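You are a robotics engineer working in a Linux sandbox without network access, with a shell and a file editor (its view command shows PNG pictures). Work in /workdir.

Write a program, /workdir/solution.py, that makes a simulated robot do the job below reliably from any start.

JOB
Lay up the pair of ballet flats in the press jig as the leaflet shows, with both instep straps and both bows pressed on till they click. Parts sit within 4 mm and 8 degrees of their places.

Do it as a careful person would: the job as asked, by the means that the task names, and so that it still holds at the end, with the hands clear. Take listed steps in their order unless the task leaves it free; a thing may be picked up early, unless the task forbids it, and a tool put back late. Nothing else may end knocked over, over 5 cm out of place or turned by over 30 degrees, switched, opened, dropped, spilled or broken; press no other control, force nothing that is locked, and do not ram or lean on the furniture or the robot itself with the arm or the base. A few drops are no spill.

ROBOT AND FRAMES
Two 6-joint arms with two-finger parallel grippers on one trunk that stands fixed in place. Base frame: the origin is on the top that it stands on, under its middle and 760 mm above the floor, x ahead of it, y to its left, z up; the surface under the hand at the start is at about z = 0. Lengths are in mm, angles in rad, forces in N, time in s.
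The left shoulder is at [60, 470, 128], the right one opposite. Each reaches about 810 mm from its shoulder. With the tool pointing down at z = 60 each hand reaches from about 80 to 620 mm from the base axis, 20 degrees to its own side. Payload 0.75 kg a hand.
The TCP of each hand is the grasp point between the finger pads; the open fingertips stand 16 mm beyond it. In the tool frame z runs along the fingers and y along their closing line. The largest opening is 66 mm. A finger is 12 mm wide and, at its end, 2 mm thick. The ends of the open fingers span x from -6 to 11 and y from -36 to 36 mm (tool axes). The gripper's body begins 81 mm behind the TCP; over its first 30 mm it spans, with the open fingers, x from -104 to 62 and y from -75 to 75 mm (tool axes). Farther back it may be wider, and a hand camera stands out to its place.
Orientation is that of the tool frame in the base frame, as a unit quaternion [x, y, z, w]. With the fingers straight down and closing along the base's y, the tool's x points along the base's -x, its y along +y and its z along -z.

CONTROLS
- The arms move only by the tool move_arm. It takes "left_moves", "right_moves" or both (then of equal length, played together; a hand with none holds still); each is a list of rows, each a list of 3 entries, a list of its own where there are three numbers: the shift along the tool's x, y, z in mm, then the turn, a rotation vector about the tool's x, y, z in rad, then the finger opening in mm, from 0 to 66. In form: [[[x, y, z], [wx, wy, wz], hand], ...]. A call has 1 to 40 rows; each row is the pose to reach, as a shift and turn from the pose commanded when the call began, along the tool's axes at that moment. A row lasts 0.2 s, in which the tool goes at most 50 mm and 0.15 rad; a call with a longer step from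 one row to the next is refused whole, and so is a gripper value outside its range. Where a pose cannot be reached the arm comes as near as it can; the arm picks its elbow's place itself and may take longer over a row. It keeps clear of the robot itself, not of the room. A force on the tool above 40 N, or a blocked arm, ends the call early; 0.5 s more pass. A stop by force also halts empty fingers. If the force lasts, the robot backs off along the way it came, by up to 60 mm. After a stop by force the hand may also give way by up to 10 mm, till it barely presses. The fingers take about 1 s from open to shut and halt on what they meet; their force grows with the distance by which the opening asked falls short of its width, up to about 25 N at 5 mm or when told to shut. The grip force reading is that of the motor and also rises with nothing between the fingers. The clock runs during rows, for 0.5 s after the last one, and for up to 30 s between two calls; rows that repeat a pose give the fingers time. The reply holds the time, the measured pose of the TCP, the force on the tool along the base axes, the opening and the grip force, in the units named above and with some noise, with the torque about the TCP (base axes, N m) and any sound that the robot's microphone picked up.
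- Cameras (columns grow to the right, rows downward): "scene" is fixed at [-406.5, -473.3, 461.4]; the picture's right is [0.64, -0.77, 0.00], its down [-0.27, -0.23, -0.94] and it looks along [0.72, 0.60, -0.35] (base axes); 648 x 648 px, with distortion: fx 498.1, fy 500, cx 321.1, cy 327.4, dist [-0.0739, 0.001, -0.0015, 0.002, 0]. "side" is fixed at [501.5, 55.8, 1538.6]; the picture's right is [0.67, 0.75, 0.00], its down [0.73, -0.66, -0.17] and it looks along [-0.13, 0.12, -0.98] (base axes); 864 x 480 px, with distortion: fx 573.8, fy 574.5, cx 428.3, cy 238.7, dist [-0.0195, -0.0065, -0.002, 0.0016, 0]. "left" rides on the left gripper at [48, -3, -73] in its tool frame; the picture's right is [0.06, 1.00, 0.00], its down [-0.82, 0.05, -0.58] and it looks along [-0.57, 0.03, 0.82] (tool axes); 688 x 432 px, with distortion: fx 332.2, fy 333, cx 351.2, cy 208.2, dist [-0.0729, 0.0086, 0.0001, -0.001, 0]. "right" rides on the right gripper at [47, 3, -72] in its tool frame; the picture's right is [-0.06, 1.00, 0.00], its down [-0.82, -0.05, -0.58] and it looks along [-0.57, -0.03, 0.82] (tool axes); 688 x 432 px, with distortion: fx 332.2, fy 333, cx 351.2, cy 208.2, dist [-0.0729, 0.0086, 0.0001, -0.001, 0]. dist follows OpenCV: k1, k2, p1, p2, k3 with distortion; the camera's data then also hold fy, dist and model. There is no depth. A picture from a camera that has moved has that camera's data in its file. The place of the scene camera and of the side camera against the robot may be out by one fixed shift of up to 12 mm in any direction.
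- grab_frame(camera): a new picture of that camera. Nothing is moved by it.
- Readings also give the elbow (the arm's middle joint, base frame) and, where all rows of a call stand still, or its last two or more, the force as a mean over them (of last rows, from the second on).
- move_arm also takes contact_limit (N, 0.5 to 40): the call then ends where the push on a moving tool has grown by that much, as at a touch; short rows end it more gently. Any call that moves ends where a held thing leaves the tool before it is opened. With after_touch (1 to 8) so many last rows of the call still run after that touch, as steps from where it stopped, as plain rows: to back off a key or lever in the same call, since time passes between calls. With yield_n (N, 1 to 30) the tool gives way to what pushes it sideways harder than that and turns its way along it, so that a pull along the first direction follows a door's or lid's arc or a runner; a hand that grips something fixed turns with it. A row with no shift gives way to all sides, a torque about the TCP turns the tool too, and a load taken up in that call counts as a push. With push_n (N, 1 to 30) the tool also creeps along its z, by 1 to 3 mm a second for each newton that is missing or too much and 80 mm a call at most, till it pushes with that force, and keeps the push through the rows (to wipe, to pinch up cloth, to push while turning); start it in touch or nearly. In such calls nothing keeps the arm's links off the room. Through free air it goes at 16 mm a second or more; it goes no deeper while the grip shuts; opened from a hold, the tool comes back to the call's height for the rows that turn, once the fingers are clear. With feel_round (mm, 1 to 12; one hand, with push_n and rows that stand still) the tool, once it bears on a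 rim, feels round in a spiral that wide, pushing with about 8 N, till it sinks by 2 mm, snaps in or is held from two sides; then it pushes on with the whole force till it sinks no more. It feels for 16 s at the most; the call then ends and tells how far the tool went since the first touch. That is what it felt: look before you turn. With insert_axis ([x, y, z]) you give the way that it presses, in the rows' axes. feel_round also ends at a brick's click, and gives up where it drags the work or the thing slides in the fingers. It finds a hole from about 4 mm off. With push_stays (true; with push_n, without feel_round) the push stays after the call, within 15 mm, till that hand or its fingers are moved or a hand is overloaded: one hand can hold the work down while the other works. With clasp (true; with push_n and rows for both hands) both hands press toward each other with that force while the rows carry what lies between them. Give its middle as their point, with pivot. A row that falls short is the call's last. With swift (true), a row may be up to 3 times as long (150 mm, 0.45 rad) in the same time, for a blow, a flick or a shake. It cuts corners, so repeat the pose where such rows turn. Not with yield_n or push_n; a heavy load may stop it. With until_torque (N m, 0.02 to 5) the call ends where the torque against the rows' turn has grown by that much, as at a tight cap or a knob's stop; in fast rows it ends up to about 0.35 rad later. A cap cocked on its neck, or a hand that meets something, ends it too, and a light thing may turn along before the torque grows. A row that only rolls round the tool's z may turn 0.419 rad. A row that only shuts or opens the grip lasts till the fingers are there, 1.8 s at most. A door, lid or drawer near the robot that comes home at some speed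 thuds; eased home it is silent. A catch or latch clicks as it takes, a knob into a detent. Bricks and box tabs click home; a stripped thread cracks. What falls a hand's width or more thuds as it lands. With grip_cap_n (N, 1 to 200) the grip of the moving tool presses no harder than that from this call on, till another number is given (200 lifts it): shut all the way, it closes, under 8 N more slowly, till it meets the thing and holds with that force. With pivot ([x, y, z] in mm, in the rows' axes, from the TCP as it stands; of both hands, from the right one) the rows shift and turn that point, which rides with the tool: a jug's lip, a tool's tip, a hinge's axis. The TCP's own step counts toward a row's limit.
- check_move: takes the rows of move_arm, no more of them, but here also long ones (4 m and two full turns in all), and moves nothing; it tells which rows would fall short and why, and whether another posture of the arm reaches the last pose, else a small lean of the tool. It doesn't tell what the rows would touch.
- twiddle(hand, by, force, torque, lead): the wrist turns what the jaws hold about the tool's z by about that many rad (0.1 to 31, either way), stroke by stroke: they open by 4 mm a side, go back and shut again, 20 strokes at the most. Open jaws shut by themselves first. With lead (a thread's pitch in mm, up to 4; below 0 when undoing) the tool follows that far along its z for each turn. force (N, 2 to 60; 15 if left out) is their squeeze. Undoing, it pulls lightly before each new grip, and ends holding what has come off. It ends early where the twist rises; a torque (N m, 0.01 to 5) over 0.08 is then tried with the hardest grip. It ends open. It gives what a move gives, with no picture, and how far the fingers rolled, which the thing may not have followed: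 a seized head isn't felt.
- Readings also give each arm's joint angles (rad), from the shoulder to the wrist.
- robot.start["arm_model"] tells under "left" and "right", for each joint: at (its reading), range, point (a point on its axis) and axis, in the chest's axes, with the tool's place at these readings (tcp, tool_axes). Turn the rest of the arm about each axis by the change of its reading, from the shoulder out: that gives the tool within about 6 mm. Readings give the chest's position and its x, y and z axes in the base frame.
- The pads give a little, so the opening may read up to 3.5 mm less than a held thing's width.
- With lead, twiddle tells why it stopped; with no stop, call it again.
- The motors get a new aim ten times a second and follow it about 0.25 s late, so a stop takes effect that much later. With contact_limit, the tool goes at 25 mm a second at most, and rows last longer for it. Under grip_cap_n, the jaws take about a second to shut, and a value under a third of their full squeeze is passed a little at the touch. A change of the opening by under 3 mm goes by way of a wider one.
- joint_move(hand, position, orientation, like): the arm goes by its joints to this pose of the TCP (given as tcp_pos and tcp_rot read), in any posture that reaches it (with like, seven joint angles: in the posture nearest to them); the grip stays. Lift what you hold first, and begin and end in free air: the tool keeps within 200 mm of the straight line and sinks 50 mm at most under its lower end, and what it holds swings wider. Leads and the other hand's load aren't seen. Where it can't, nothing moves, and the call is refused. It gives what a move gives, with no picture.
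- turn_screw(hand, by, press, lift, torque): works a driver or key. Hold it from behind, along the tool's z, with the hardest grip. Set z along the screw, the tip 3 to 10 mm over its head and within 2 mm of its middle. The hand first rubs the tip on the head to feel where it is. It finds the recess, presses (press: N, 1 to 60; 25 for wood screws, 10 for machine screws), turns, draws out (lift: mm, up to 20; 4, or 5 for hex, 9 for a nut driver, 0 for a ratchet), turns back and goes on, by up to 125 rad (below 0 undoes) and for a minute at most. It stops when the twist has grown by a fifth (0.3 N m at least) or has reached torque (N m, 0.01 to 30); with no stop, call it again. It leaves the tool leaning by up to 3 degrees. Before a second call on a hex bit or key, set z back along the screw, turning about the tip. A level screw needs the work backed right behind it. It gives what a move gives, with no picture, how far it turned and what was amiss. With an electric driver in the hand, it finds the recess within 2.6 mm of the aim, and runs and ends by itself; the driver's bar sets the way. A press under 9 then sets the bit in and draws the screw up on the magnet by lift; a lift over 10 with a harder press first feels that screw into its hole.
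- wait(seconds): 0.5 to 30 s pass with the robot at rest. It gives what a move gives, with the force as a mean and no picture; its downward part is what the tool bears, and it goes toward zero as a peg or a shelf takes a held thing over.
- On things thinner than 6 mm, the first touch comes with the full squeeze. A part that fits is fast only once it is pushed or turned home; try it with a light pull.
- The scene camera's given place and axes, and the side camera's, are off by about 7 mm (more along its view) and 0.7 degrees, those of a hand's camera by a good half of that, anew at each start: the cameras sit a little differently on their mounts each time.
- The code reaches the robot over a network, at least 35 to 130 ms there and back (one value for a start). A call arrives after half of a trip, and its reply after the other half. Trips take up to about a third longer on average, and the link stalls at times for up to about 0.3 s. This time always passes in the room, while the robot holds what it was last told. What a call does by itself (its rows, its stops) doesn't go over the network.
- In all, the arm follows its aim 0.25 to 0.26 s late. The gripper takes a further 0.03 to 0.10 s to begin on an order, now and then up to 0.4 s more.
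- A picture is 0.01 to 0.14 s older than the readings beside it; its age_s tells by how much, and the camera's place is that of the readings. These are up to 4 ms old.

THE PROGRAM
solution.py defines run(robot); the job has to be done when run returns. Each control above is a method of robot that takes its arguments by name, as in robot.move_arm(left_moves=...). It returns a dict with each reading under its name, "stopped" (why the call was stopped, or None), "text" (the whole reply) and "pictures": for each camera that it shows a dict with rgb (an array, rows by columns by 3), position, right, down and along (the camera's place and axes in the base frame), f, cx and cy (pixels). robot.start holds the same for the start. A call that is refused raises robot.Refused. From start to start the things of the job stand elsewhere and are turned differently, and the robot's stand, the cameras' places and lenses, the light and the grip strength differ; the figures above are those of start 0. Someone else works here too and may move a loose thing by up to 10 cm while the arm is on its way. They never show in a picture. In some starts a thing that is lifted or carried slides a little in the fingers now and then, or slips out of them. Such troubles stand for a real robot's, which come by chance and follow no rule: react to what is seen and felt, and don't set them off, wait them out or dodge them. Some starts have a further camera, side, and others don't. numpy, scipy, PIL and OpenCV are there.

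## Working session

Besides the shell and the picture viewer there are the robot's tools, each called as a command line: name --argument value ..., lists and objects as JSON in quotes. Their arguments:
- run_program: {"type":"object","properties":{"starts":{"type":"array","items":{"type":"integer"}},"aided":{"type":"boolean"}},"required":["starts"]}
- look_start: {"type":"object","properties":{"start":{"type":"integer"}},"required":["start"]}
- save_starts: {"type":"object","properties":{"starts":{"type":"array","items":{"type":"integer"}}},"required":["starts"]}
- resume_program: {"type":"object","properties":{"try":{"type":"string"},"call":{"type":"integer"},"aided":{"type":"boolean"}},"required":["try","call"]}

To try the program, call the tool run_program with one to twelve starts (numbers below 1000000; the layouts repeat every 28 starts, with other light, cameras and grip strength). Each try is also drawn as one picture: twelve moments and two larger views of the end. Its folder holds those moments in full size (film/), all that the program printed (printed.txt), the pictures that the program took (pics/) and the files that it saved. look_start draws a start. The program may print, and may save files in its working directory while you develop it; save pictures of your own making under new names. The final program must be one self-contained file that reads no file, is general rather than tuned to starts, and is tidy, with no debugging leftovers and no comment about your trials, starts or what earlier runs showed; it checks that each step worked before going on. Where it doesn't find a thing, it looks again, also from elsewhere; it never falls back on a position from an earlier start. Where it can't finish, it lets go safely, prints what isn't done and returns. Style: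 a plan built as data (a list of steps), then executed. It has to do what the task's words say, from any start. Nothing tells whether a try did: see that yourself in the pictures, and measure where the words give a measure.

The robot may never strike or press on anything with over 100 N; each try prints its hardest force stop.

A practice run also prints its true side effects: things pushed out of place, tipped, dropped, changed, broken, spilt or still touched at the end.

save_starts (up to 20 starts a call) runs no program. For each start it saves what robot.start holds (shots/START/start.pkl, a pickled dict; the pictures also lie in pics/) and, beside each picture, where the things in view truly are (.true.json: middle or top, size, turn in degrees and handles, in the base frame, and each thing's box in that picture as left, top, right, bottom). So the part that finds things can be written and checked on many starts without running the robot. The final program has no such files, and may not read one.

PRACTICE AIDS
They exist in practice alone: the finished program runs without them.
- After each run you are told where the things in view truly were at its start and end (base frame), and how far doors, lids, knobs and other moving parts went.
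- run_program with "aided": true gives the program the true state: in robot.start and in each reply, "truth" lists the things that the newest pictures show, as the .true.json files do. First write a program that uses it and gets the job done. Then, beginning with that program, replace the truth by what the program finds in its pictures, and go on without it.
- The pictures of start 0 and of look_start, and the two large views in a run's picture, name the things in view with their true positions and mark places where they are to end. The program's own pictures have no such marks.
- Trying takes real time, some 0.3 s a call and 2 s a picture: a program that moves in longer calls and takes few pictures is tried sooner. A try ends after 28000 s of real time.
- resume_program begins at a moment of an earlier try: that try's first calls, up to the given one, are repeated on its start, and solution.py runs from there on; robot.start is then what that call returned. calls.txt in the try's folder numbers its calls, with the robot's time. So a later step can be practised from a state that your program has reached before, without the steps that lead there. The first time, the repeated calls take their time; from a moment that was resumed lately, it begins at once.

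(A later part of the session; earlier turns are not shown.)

View /workdir/v/side0.png

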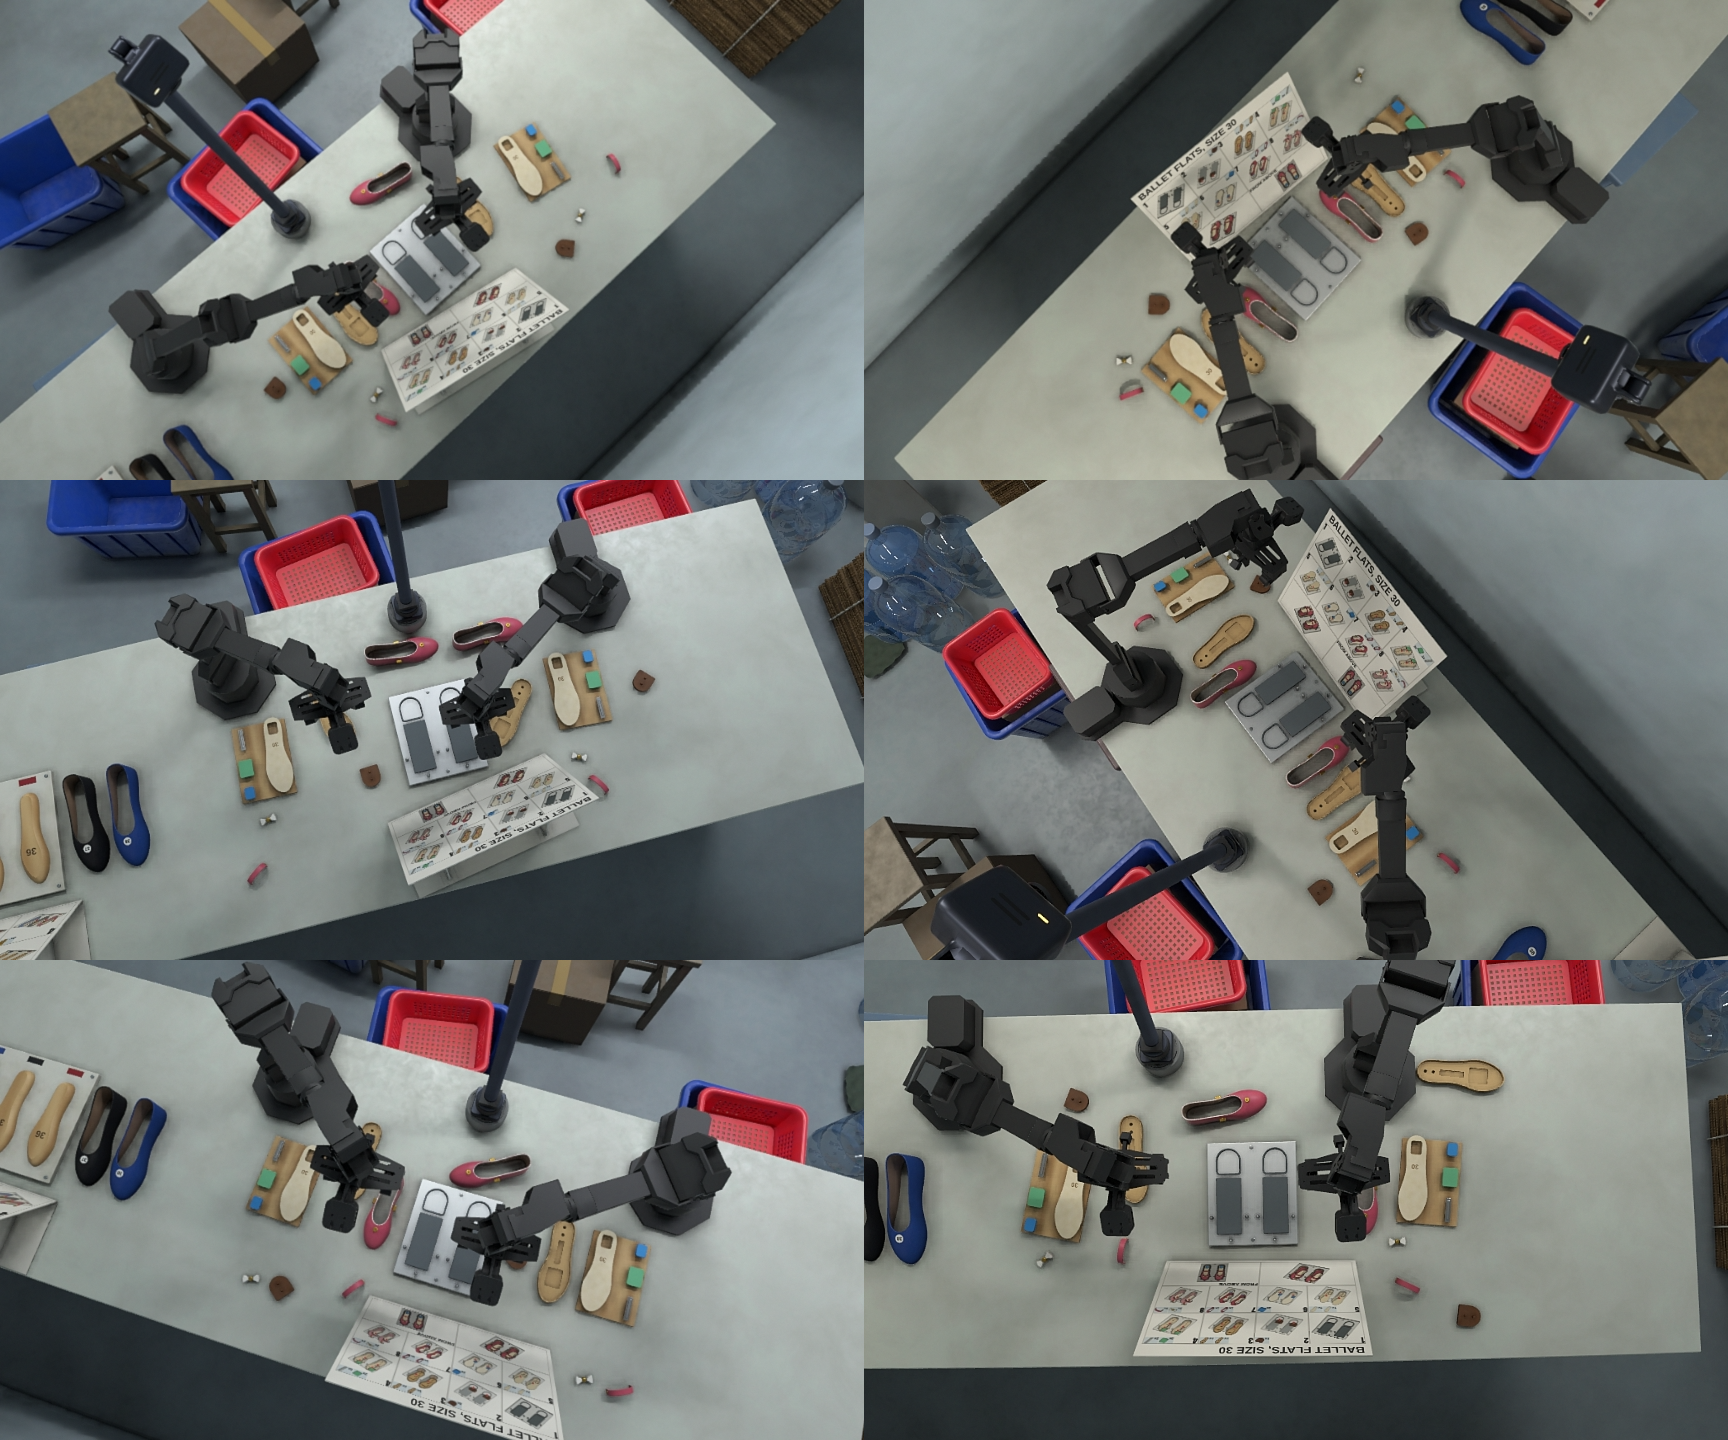

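View /workdir/v/side6.png

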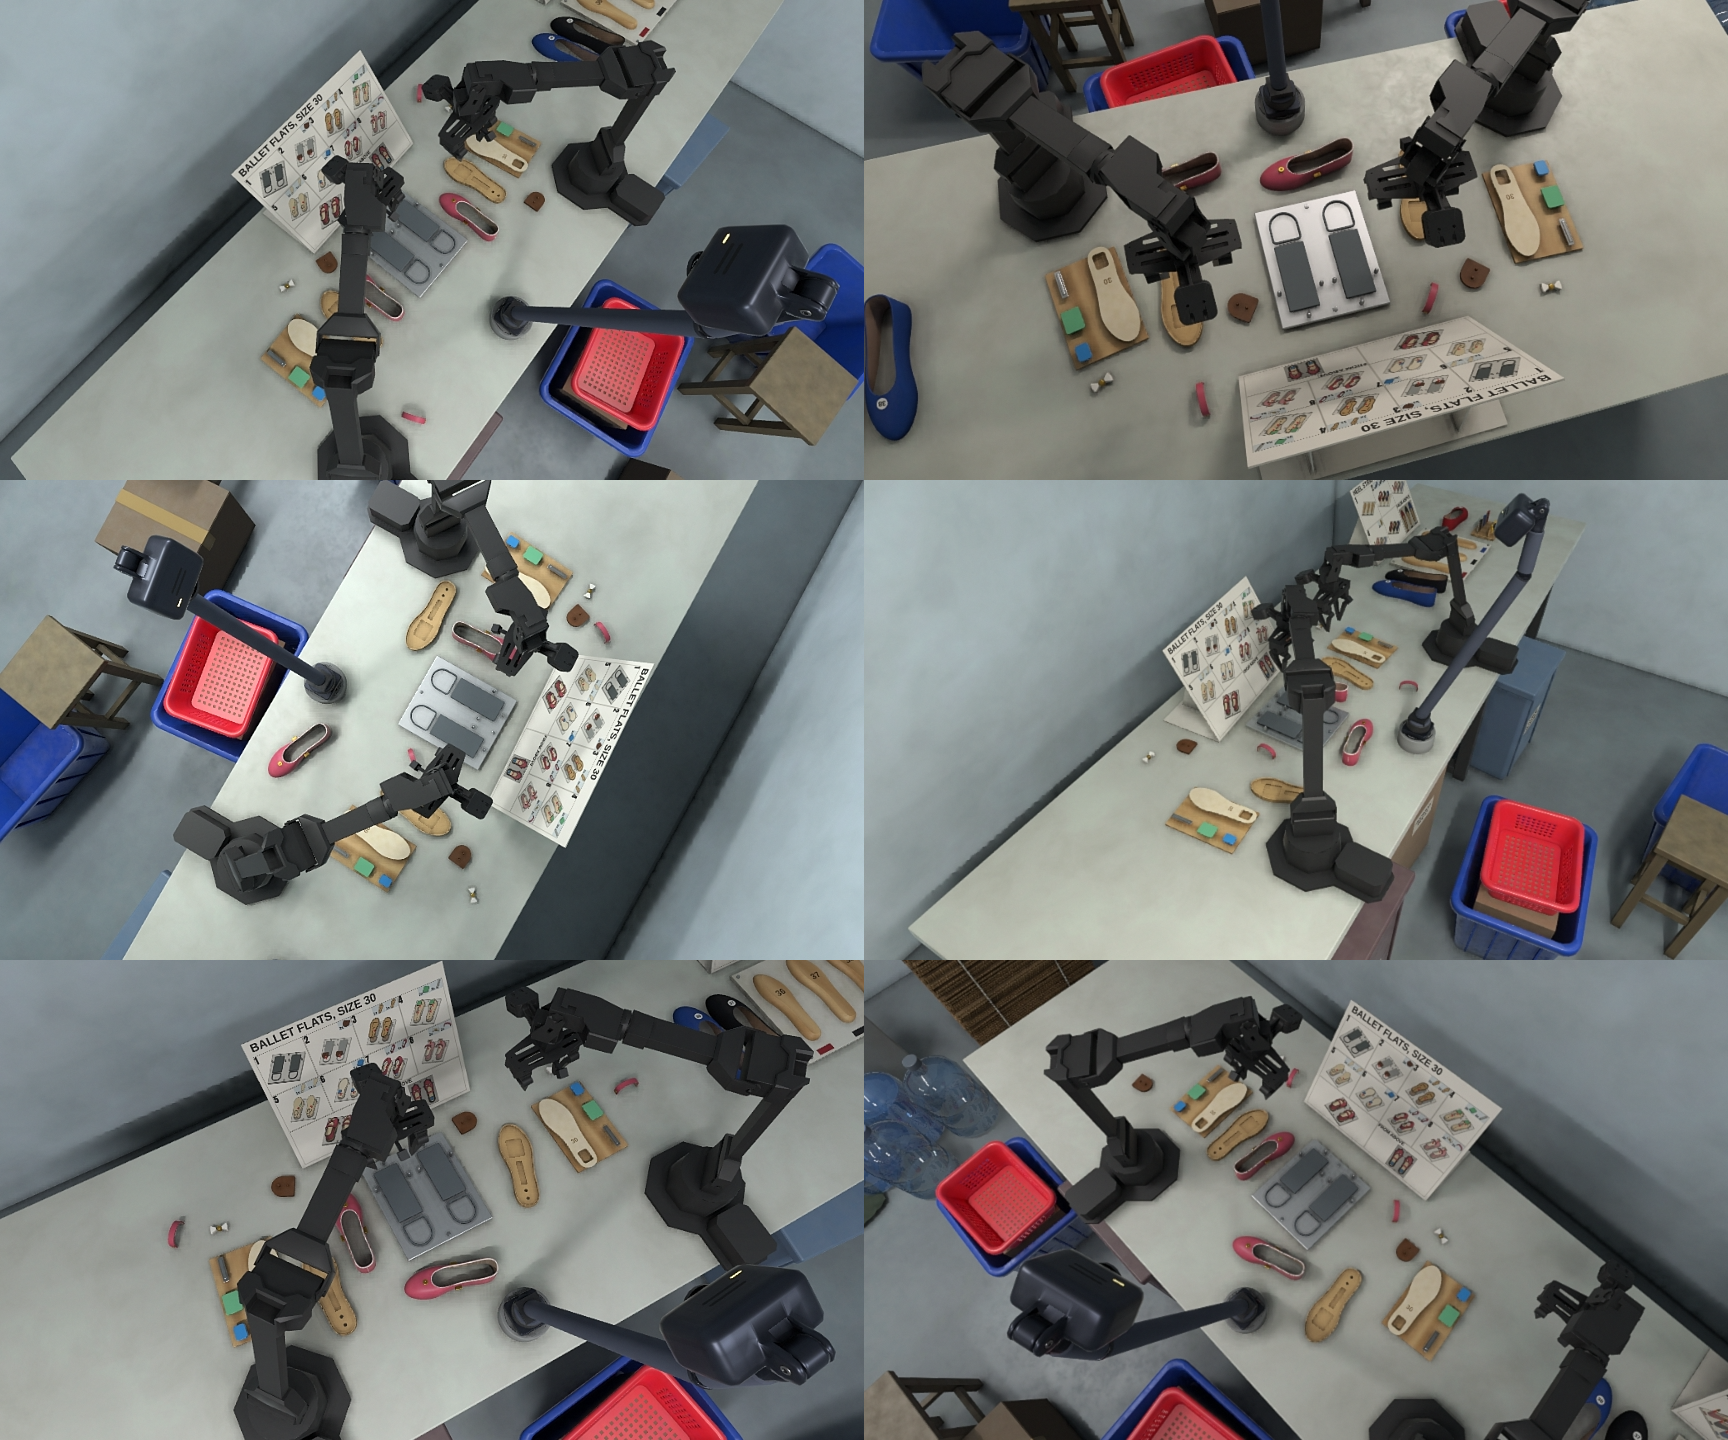

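```bash
cd /workdir; cat > solution.py <<'EOF'
import numpy as np, time, pickle, os, sys
from scipy.spatial.transform import Rotation as Rot
import cv2

def run(robot):
    print(os.getcwd(), sys.version, os.cpu_count(), [a for a in dir(robot) if not a.startswith('_')])
    print(robot.start.get('truth'))
    last = {'r': robot.start}
    cmd = {h: (np.array(robot.start[h+'_tcp_pos']), Rot.from_quat(robot.start[h+'_tcp_rot'])) for h in ('left','right')}
    def go(h, p, R, w=66):
        p0, R0 = cmd[h]
        d = R0.inv().apply(np.array(p)-p0); rv = (R0.inv()*R).as_rotvec()
        n = int(max(np.linalg.norm(d)/30, np.linalg.norm(rv)/0.12))+1
        rows = [[list(d*(i+1)/n), list(rv*(i+1)/n), w] for i in range(n)]
        t=time.time()
        r = robot.move_arm(**{h+'_moves': rows})
        print('move', time.time()-t, list(r.keys()), list(r['pictures'].keys()))
        print(r['text'])
        print('cmd', p, R.as_quat())
        cmd[h] = (np.array(p,float), R)
        return r
    def look(c):
        t=time.time()
        r = robot.grab_frame(camera=c)
        print('grab', time.time()-t, list(r.keys()), list(r['pictures'].keys()))
        print(r['text']); print(r.get('truth'))
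        return r
    D = Rot.from_quat([0,1,0,0])
    def tilt(a, yaw=0): return Rot.from_euler('z', yaw, degrees=True)*Rot.from_euler('y', -a, degrees=True)*D
    go('right', [300,-200,250], D)
    go('left', [300,200,220], tilt(25))
    look('left')
    go('left', [370,260,200], tilt(25))
    look('left')
    go('left', [370,110,200], tilt(25))
    look('left')
    go('left', [300,210,200], tilt(-30))
    look('left')
    go('left', [300,210,110], tilt(-30))
    look('left')
    look('scene')
EOF
```

```text
(no output)
```

run_program --starts '[0]' --aided true

```text
start 0: the program ran to its end; ended at 11 s after 12 calls; force stops 0; side effects: none; picture: runs/003_start0/film.png
truly, at the start (base frame, mm): low heel middle [551.0, 501.0, 7.0], turned -50.0 degrees; left cup sole middle [294.0, 385.0, 7.0], turned -98.0 degrees; steel shank middle [382.0, 634.0, 17.0], turned -101.0 degrees; forefoot cushion middle [311.0, 648.0, 17.0], turned -101.0 degrees; left insole middle [304.0, 568.0, 17.0], turned -101.0 degrees; gel heel pad middle [250.0, 659.0, 18.0], turned -101.0 degrees; left pink upper middle [87.0, 245.0, 22.0], turned 167.0 degrees; low heel middle [318.0, -318.0, 7.0], turned 100.0 degrees; right cup sole middle [300.0, -53.0, 7.0], turned -89.0 degrees; steel shank middle [240.0, -230.0, 17.0], turned -90.0 degrees; forefoot cushion middle [313.0, -230.0, 17.0], turned -90.0 degrees; right insole middle [295.0, -150.0, 17.0], turned -90.0 degrees; gel heel pad middle [375.0, -230.0, 18.0], turned -90.0 degrees; right pink upper middle [287.0, 38.0, 22.0], turned -85.0 degrees; instep strap middle [471.0, 765.0, 15.0], turned 164.0 degrees; white bow middle [515.0, 594.0, 5.0], turned -63.0 degrees
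truly, at the end (base frame, mm): low heel middle [551.0, 501.0, 7.0], turned -50.0 degrees; left cup sole middle [294.0, 385.0, 7.0], turned -98.0 degrees; steel shank middle [382.0, 634.0, 17.0], turned -101.0 degrees; forefoot cushion middle [311.0, 648.0, 17.0], turned -101.0 degrees; left insole middle [304.0, 568.0, 17.0], turned -101.0 degrees; gel heel pad middle [250.0, 659.0, 18.0], turned -101.0 degrees; left pink upper middle [87.0, 245.0, 22.0], turned 167.0 degrees; low heel middle [318.0, -318.0, 7.0], turned 100.0 degrees; right cup sole middle [300.0, -53.0, 7.0], turned -89.0 degrees; steel shank middle [240.0, -230.0, 17.0], turned -90.0 degrees; forefoot cushion middle [313.0, -230.0, 17.0], turned -90.0 degrees; right insole middle [295.0, -150.0, 17.0], turned -90.0 degrees; gel heel pad middle [375.0, -230.0, 18.0], turned -90.0 degrees; right pink upper middle [287.0, 38.0, 22.0], turned -85.0 degrees; instep strap middle [471.0, 765.0, 15.0], turned 164.0 degrees; white bow middle [515.0, 594.0, 5.0], turned -63.0 degrees
, 'yaw': 164.0, 'tilt': 0, 'foot_top_z': [0.0, 30.0]}, {'name': 'white bow', 'centre': [515.0, 594.0, 5.0], 'size': [38.0, 18.0, 10.0], 'yaw': -63.0, 'tilt': 0, 'foot_top_z': [0.0, 10.0]}]
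grab 1.5030829906463623 ['stopped', 'text', 'taken', 'truth', 'pictures'] ['scene']
taken
[{'name': 'low heel', 'centre': [551.0, 501.0, 7.0], 'size': [46.0, 50.0, 14.0], 'yaw': -50.0, 'tilt': 0, 'foot_top_z': [0.0, 14.0]}, {'name': 'left cup sole', 'centre': [294.0, 385.0, 7.0], 'size': [70.0, 197.0, 14.0], 'yaw': -98.0, 'tilt': 0, 'foot_top_z': [0.0, 14.0]}, {'name': 'steel shank', 'centre': [382.0, 634.0, 17.0], 'size': [12.0, 54.0, 4.0], 'yaw': -101.0, 'tilt': 0, 'foot_top_z': [15.0, 19.0]}, {'name': 'forefoot cushion', 'centre': [311.0, 648.0, 17.0], 'size': [34.0, 42.0, 4.0], 'yaw': -101.0, 'tilt': 0, 'foot_top_z': [15.0, 19.0]}, {'name': 'left insole', 'centre': [304.0, 568.0, 17.0], 'size': [63.0, 190.0, 3.0], 'yaw': -101.0, 'tilt': 0, 'foot_top_z': [15.0, 18.0]}, {'name': 'gel heel pad', 'centre': [250.0, 659.0, 18.0], 'size': [23.0, 29.0, 6.0], 'yaw': -101.0, 'tilt': 0, 'foot_top_z': [15.0, 21.0]}, {'name': 'left pink upper', 'centre': [87.0, 245.0, 22.0], 'size': [63.0, 190.0, 45.0], 'yaw': 167.0, 'tilt': 0, 'foot_top_z': [0.0, 45.0]}, {'name': 'low heel', 'centre': [318.0, -318.0, 7.0], 'size': [46.0, 50.0, 14.0], 'yaw': 100.0, 'tilt': 0, 'foot_top_z': [0.0, 14.0]}, {'name': 'right cup sole', 'centre': [300.0, -53.0, 7.0], 'size': [70.0, 197.0, 14.0], 'yaw': -89.0, 'tilt': 0, 'foot_top_z': [0.0, 14.0]}, {'name': 'steel shank', 'centre': [240.0, -230.0, 17.0], 'size': [12.0, 54.0, 4.0], 'yaw': -90.0, 'tilt': 0, 'foot_top_z': [15.0, 19.0]}, {'name': 'forefoot cushion', 'centre': [313.0, -230.0, 17.0], 'size': [34.0, 42.0, 4.0], 'yaw': -90.0, 'tilt': 0, 'foot_top_z': [15.0, 19.0]}, {'name': 'right insole', 'centre': [295.0, -150.0, 17.0], 'size': [63.0, 190.0, 3.0], 'yaw': -90.0, 'tilt': 0, 'foot_top_z': [15.0, 18.0]}, {'name': 'gel heel pad', 'centre': [375.0,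 -230.0, 18.0], 'size': [23.0, 29.0, 6.0], 'yaw': -90.0, 'tilt': 0, 'foot_top_z': [15.0, 21.0]}, {'name': 'right pink upper', 'centre': [287.0, 38.0, 22.0], 'size': [63.0, 190.0, 45.0], 'yaw': -85.0, 'tilt': 0, 'foot_top_z': [0.0, 45.0]}, {'name': 'instep strap', 'centre': [471.0, 765.0, 15.0], 'size': [55.0, 12.0, 30.0], 'yaw': 164.0, 'tilt': 0, 'foot_top_z': [0.0, 30.0]}, {'name': 'white bow', 'centre': [515.0, 594.0, 5.0], 'size': [38.0, 18.0, 10.0], 'yaw': -63.0, 'tilt': 0, 'foot_top_z': [0.0, 10.0]}]
```

```bash
cd /workdir; find runs/003_start0 | head -60; cut -c1-400 runs/003_start0/printed.txt | head -70; cat runs/003_start0/calls.txt | cut -c1-200
```

```text
runs/003_start0
runs/003_start0/film
runs/003_start0/film/04_5s.png
runs/003_start0/film/03_5s.png
runs/003_start0/film/01_0s.png
runs/003_start0/film/09_11s.png
runs/003_start0/film/11_11s.png
runs/003_start0/film/10_11s.png
runs/003_start0/film/02_5s.png
runs/003_start0/film/08_11s.png
runs/003_start0/film/00_0s.png
runs/003_start0/film/07_11s.png
runs/003_start0/film/06_11s.png
runs/003_start0/film/05_11s.png
runs/003_start0/calls.txt
runs/003_start0/solution.py
runs/003_start0/printed.txt
runs/003_start0/pics
runs/003_start0/pics/000_scene.png
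runs/003_start0/pics/000_left.json
runs/003_start0/pics/014_scene.json
runs/003_start0/pics/000_left.png
runs/003_start0/pics/003_left.json
runs/003_start0/pics/008_left.png
runs/003_start0/pics/006_left.json
runs/003_start0/pics/010_left.json
runs/003_start0/pics/000_scene.json
runs/003_start0/pics/013_left.json
runs/003_start0/pics/013_left.png
runs/003_start0/pics/006_left.png
runs/003_start0/pics/008_left.json
runs/003_start0/pics/014_scene.png
runs/003_start0/pics/000_right.png
runs/003_start0/pics/010_left.png
runs/003_start0/pics/000_side.json
runs/003_start0/pics/003_left.png
runs/003_start0/pics/000_right.json
runs/003_start0/pics/000_side.png
runs/003_start0/film.png
/workdir/runs/003_start0 3.13.15 (main, Aug  5 2026, 12:25:43) [GCC 15.3.0] 2 ['Refused', 'start']
[{'name': 'low heel', 'centre': [551.0, 501.0, 7.0], 'size': [46.0, 50.0, 14.0], 'yaw': -50.0, 'tilt': 0, 'foot_top_z': [0.0, 14.0]}, {'name': 'left cup sole', 'centre': [294.0, 385.0, 7.0], 'size': [70.0, 197.0, 14.0], 'yaw': -98.0, 'tilt': 0, 'foot_top_z': [0.0, 14.0]}, {'name': 'steel shank', 'centre': [382.0, 634.0, 17.0], 'size': [12.0, 54.0, 4.0], 'yaw': -101.0, 'tilt': 0, 'foot_top_z': [15.
move 2.2050158977508545 ['stopped', 'text', 'clock', 'left_tcp_pos', 'left_tcp_rot', 'left_wrist_force', 'left_moment', 'left_gripper_width', 'left_gripper_force', 'left_joint angles', 'left_elbow', 'right_tcp_pos', 'right_tcp_rot', 'right_wrist_force', 'right_moment', 'right_gripper_width', 'right_gripper_force', 'right_joint angles', 'right_elbow', "right joints allow a turn about the tool's z o
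clock: 2.3
left_tcp_pos: [312.8, 277.8, 287.7]
left_tcp_rot: [0.001, 1.0, 0.004, -0.006]
left_wrist_force: [-0.2, -0.2, -0.2]
left_moment: [0.01, -0.03, 0.01]
left_gripper_width: 65.8
left_gripper_force: 0.1
left_joint angles: [0.649, -0.113, 0.0, 1.501, 0.002, 1.768, 0.648]
left_elbow: [81.3, 455.4, 433.4]
right_tcp_pos: [300.0, -199.5, 247.6]
right_tcp_rot: [0.002, 1.0, -0.002, -0.003]
right_wrist_force: [6.6, 6.3, 4.9]
right_moment: [-0.22, 0.1, -0.06]
right_gripper_width: 66.1
right_gripper_force: 0.0
right_joint angles: [0.843, 0.014, 0.0, 1.491, 0.002, 1.644, 0.846]
right_elbow: [101.3, -420.4, 424.7]
right joints allow a turn about the tool's z of: [2.094, -3.84]
chest position: [0.1, -0.0, 128.0]
chest axes: [[1.0, 0.0, 0.0], [0.0, 1.0, 0.0], [0.0, 0.0, 1.0]]
cmd [300, -200, 250] [0. 1. 0. 0.]
move 1.3883259296417236 ['stopped', 'text', 'clock', 'left_tcp_pos', 'left_tcp_rot', 'left_wrist_force', 'left_moment', 'left_gripper_width', 'left_gripper_force', 'left_joint angles', 'left_elbow', 'right_tcp_pos', 'right_tcp_rot', 'right_wrist_force', 'right_moment', 'right_gripper_width', 'right_gripper_force', 'right_joint angles', 'right_elbow', "left joints allow a turn about the tool's z of
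clock: 3.7
left_tcp_pos: [299.9, 199.9, 222.9]
left_tcp_rot: [-0.003, 0.977, -0.003, 0.215]
left_wrist_force: [0.2, -0.7, 2.4]
left_moment: [0.05, 0.14, 0.08]
left_gripper_width: 65.8
left_gripper_force: 0.0
left_joint angles: [1.045, -0.155, 0.0, 1.826, -0.389, 1.264, 1.129]
left_elbow: [67.9, 457.7, 436.8]
right_tcp_pos: [299.3, -199.7, 247.2]
right_tcp_rot: [0.0, 1.0, -0.001, -0.004]
right_wrist_force: [5.7, 7.7, 4.7]
right_moment: [-0.21, 0.11, 0.0]
right_gripper_width: 66.1
right_gripper_force: 0.0
right_joint angles: [0.843, 0.012, 0.0, 1.494, 0.005, 1.642, 0.841]
right_elbow: [102.8, -424.0, 430.5]
left joints allow a turn about the tool's z of: [4.189, -1.92]
chest position: [0.1, -0.0, 128.0]
chest axes: [[1.0, 0.0, 0.0], [0.0, 1.0, 0.0], [0.0, 0.0, 1.0]]
cmd [300, 200, 220] [0.         0.97629601 0.         0.21643961]
grab 1.6785614490509033 ['stopped', 'text', 'taken', 'truth', 'pictures'] ['left']
taken
[{'name': 'low heel', 'centre': [551.0, 501.0, 7.0], 'size': [46.0, 50.0, 14.0], 'yaw': -50.0, 'tilt': 0, 'foot_top_z': [0.0, 14.0]}, {'name': 'left cup sole', 'centre': [294.0, 385.0, 7.0], 'size': [70.0, 197.0, 14.0], 'yaw': -98.0, 'tilt': 0, 'foot_top_z': [0.0, 14.0]}, {'name': 'steel shank', 'centre': [382.0, 634.0, 17.0], 'size': [12.0, 54.0, 4.0], 'yaw': -101.0, 'tilt': 0, 'foot_top_z': [15.
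move 1.588564395904541 ['stopped', 'text', 'clock', 'left_tcp_pos', 'left_tcp_rot', 'left_wrist_force', 'left_moment', 'left_gripper_width', 'left_gripper_force', 'left_joint angles', 'left_elbow', 'right_tcp_pos', 'right_tcp_rot', 'right_wrist_force', 'right_moment', 'right_gripper_width', 'right_gripper_force', 'right_joint angles', 'right_elbow', "left joints allow a turn about the tool's z of"
clock: 5.2
left_tcp_pos: [370.2, 259.5, 200.0]
left_tcp_rot: [-0.001, 0.976, 0.001, 0.217]
left_wrist_force: [2.3, -2.8, 2.1]
left_moment: [0.16, 0.08, 0.06]
left_gripper_width: 65.8
left_gripper_force: 0.0
left_joint angles: [0.752, -0.152, 0.0, 1.899, -0.335, 1.091, 0.866]
left_elbow: [70.5, 465.0, 432.8]
right_tcp_pos: [299.3, -199.8, 247.2]
right_tcp_rot: [0.0, 1.0, -0.001, -0.004]
right_wrist_force: [6.1, 7.3, 2.6]
right_moment: [-0.22, 0.1, -0.01]
right_gripper_width: 66.1
right_gripper_force: 0.1
right_joint angles: [0.843, 0.01, 0.0, 1.496, 0.005, 1.642, 0.841]
right_elbow: [102.8, -424.0, 430.5]
left joints allow a turn about the tool's z of: [3.84, -2.094]
chest position: [0.1, -0.0, 128.0]
chest axes: [[1.0, 0.0, 0.0], [0.0, 1.0, 0.0], [0.0, 0.0, 1.0]]
1 2.3 s move_arm
2 3.7 s move_arm
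3 3.8 s grab_frame
4 5.2 s move_arm
5 5.2 s grab_frame
6 7.0 s move_arm
7 7.1 s grab_frame
8 9.3 s move_arm
9 9.4 s grab_frame
10 10.8 s move_arm
11 10.9 s grab_frame
12 11.0 s grab_frame
```

View /workdir/runs/003_start0/film.png

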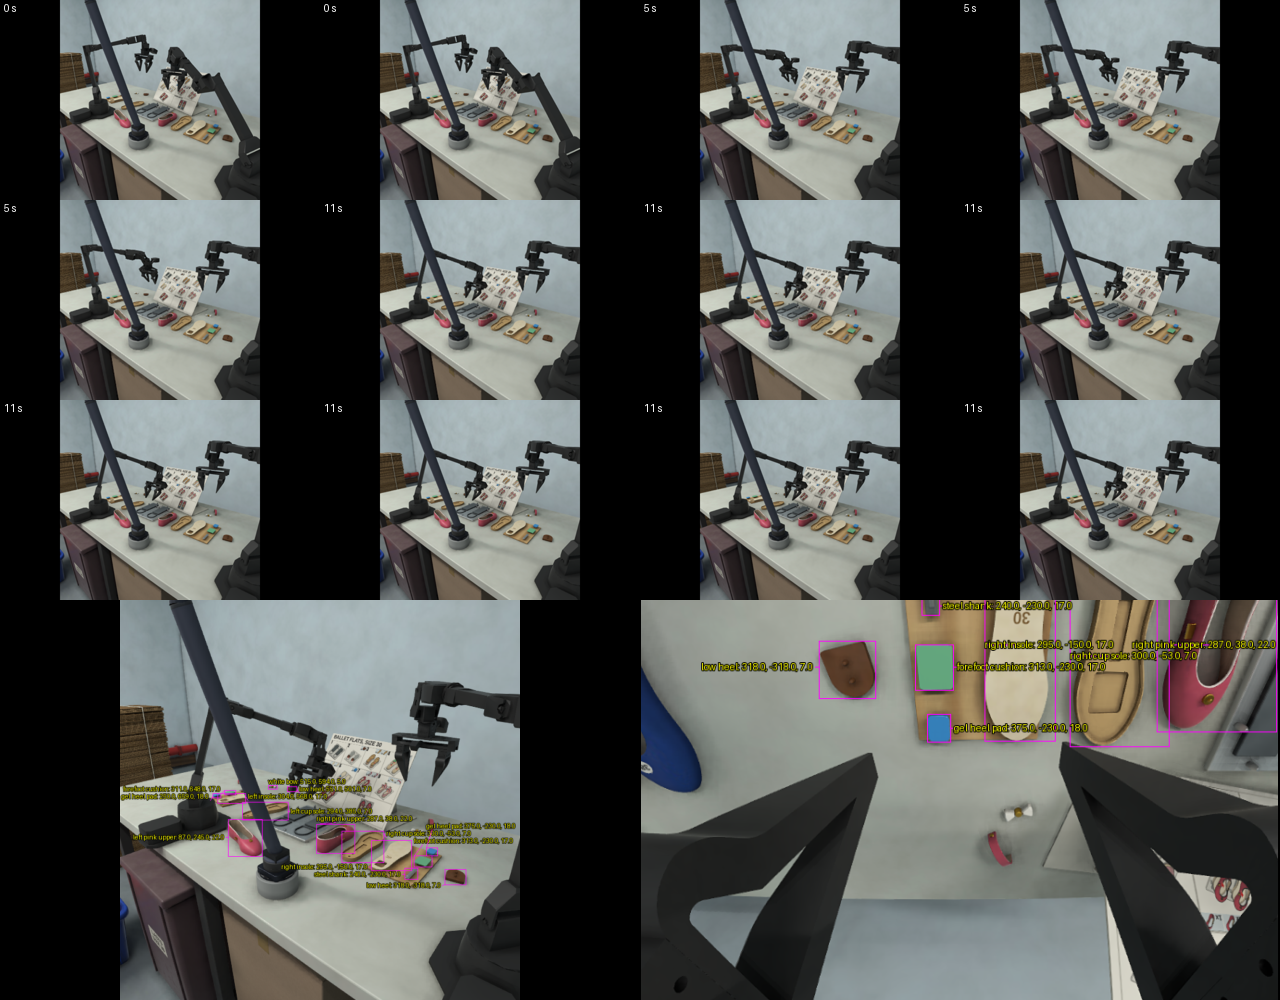

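```bash
cd /workdir; grep "^move\|^grab" runs/003_start0/printed.txt | sed 's/\[.stopped.*\] \[/[/' ; python3 -c "
import cv2,numpy as np
ims=[cv2.rotate(cv2.imread(f'runs/003_start0/pics/{n}_left.png'),cv2.ROTATE_180) for n in ['003','006','008','010']]
cv2.imwrite('v/a.png',np.vstack([np.hstack(ims[:2]),np.hstack(ims[2:])]))
"
```

```text
move 2.2050158977508545 []
move 1.3883259296417236 []
grab 1.6785614490509033 ['left']
move 1.588564395904541 []
grab 1.872765302658081 ['left']
move 1.5114827156066895 []
grab 1.4517736434936523 ['left']
move 1.6503512859344482 []
grab 1.4224071502685547 ['left']
move 1.0078492164611816 []
grab 1.8056097030639648 ['left']
grab 1.5030829906463623 ['scene']
```

View /workdir/v/a.png

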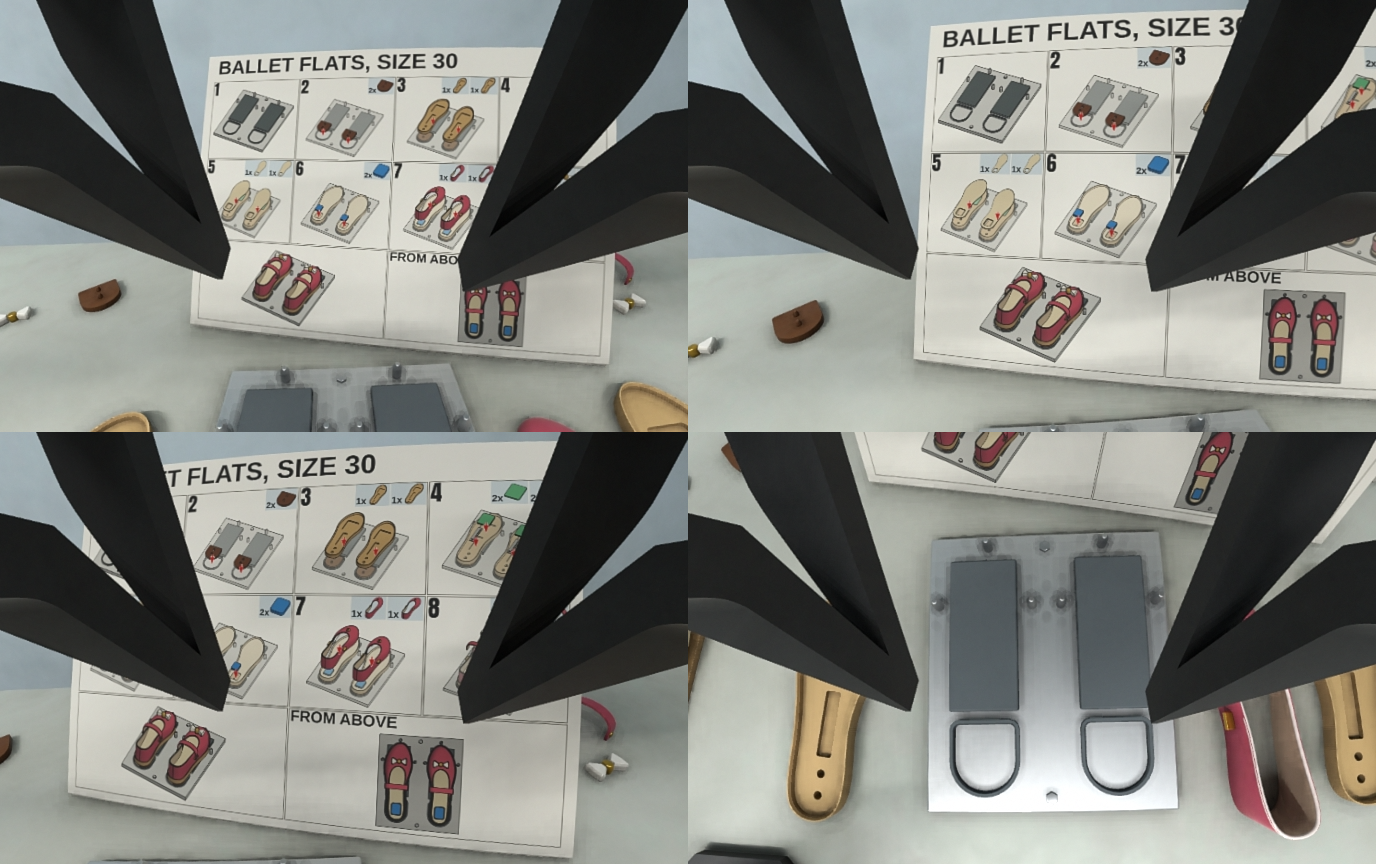

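```bash
cd /workdir; cat > ortho.py <<'EOF'
import pickle,numpy as np,cv2,sys
def proj(c,P):
    R=np.array([c['right'],c['down'],c['along']]);q=(P-np.array(c['position']))@R.T
    x=q[...,0]/q[...,2];y=q[...,1]/q[...,2];k1,k2,p1,p2,k3=c['dist'];r=x*x+y*y
    s=1+k1*r+k2*r*r+k3*r**3
    return np.stack([c['f']*(x*s+2*p1*x*y+p2*(r+2*x*x))+c['cx'],c['fy']*(y*s+p1*(r+2*y*y)+2*p2*x*y)+c['cy']],-1)
def ortho(c,res=2.5,z=8):
    xs=np.arange(720,-100,-res);ys=np.arange(850,-750,-res)
    X,Y=np.meshgrid(xs,ys,indexing='ij');uv=proj(c,np.stack([X,Y,X*0+z],-1)).astype(np.float32)
    im=cv2.remap(c['rgb'][...,::-1],uv[...,0],uv[...,1],cv2.INTER_LINEAR).copy()
    for sy in (470,-470): cv2.circle(im,(int((850-sy)/res),int((720-60)/res)),int(585/res),(0,255,255),1)
    return im
if __name__=='__main__':
  for g in (0,14):
    ims=[]
    for s in range(g,g+15):
        st=pickle.load(open(f'shots/{min(s,27)}/start.pkl','rb'));im=ortho(st['pictures']['side'])
        cv2.putText(im,str(s),(5,25),0,0.9,(0,0,255),2);ims.append(im)
    cv2.imwrite(f'v/o{g}.png',np.vstack([np.hstack(ims[i:i+3]) for i in range(0,15,3)]))
EOF
python3 ortho.py; which gcc cc g++ clang; python3 -c "
import pkgutil;print([m.name for m in pkgutil.iter_modules() if 'site-packages' in str(m.module_finder)])"
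```

```text
['OpenGL', 'PIL', 'absl', 'etils', 'fsspec', 'glfw', 'importlib_resources', 'mujoco', 'numpy', 'scipy', 'typing_extensions', 'zipp']which: no gcc in (/usr/local/sbin:/usr/local/bin:/usr/sbin:/usr/bin:/sbin:/bin)
which: no cc in (/usr/local/sbin:/usr/local/bin:/usr/sbin:/usr/bin:/sbin:/bin)
which: no g++ in (/usr/local/sbin:/usr/local/bin:/usr/sbin:/usr/bin:/sbin:/bin)
which: no clang in (/usr/local/sbin:/usr/local/bin:/usr/sbin:/usr/bin:/sbin:/bin)
```

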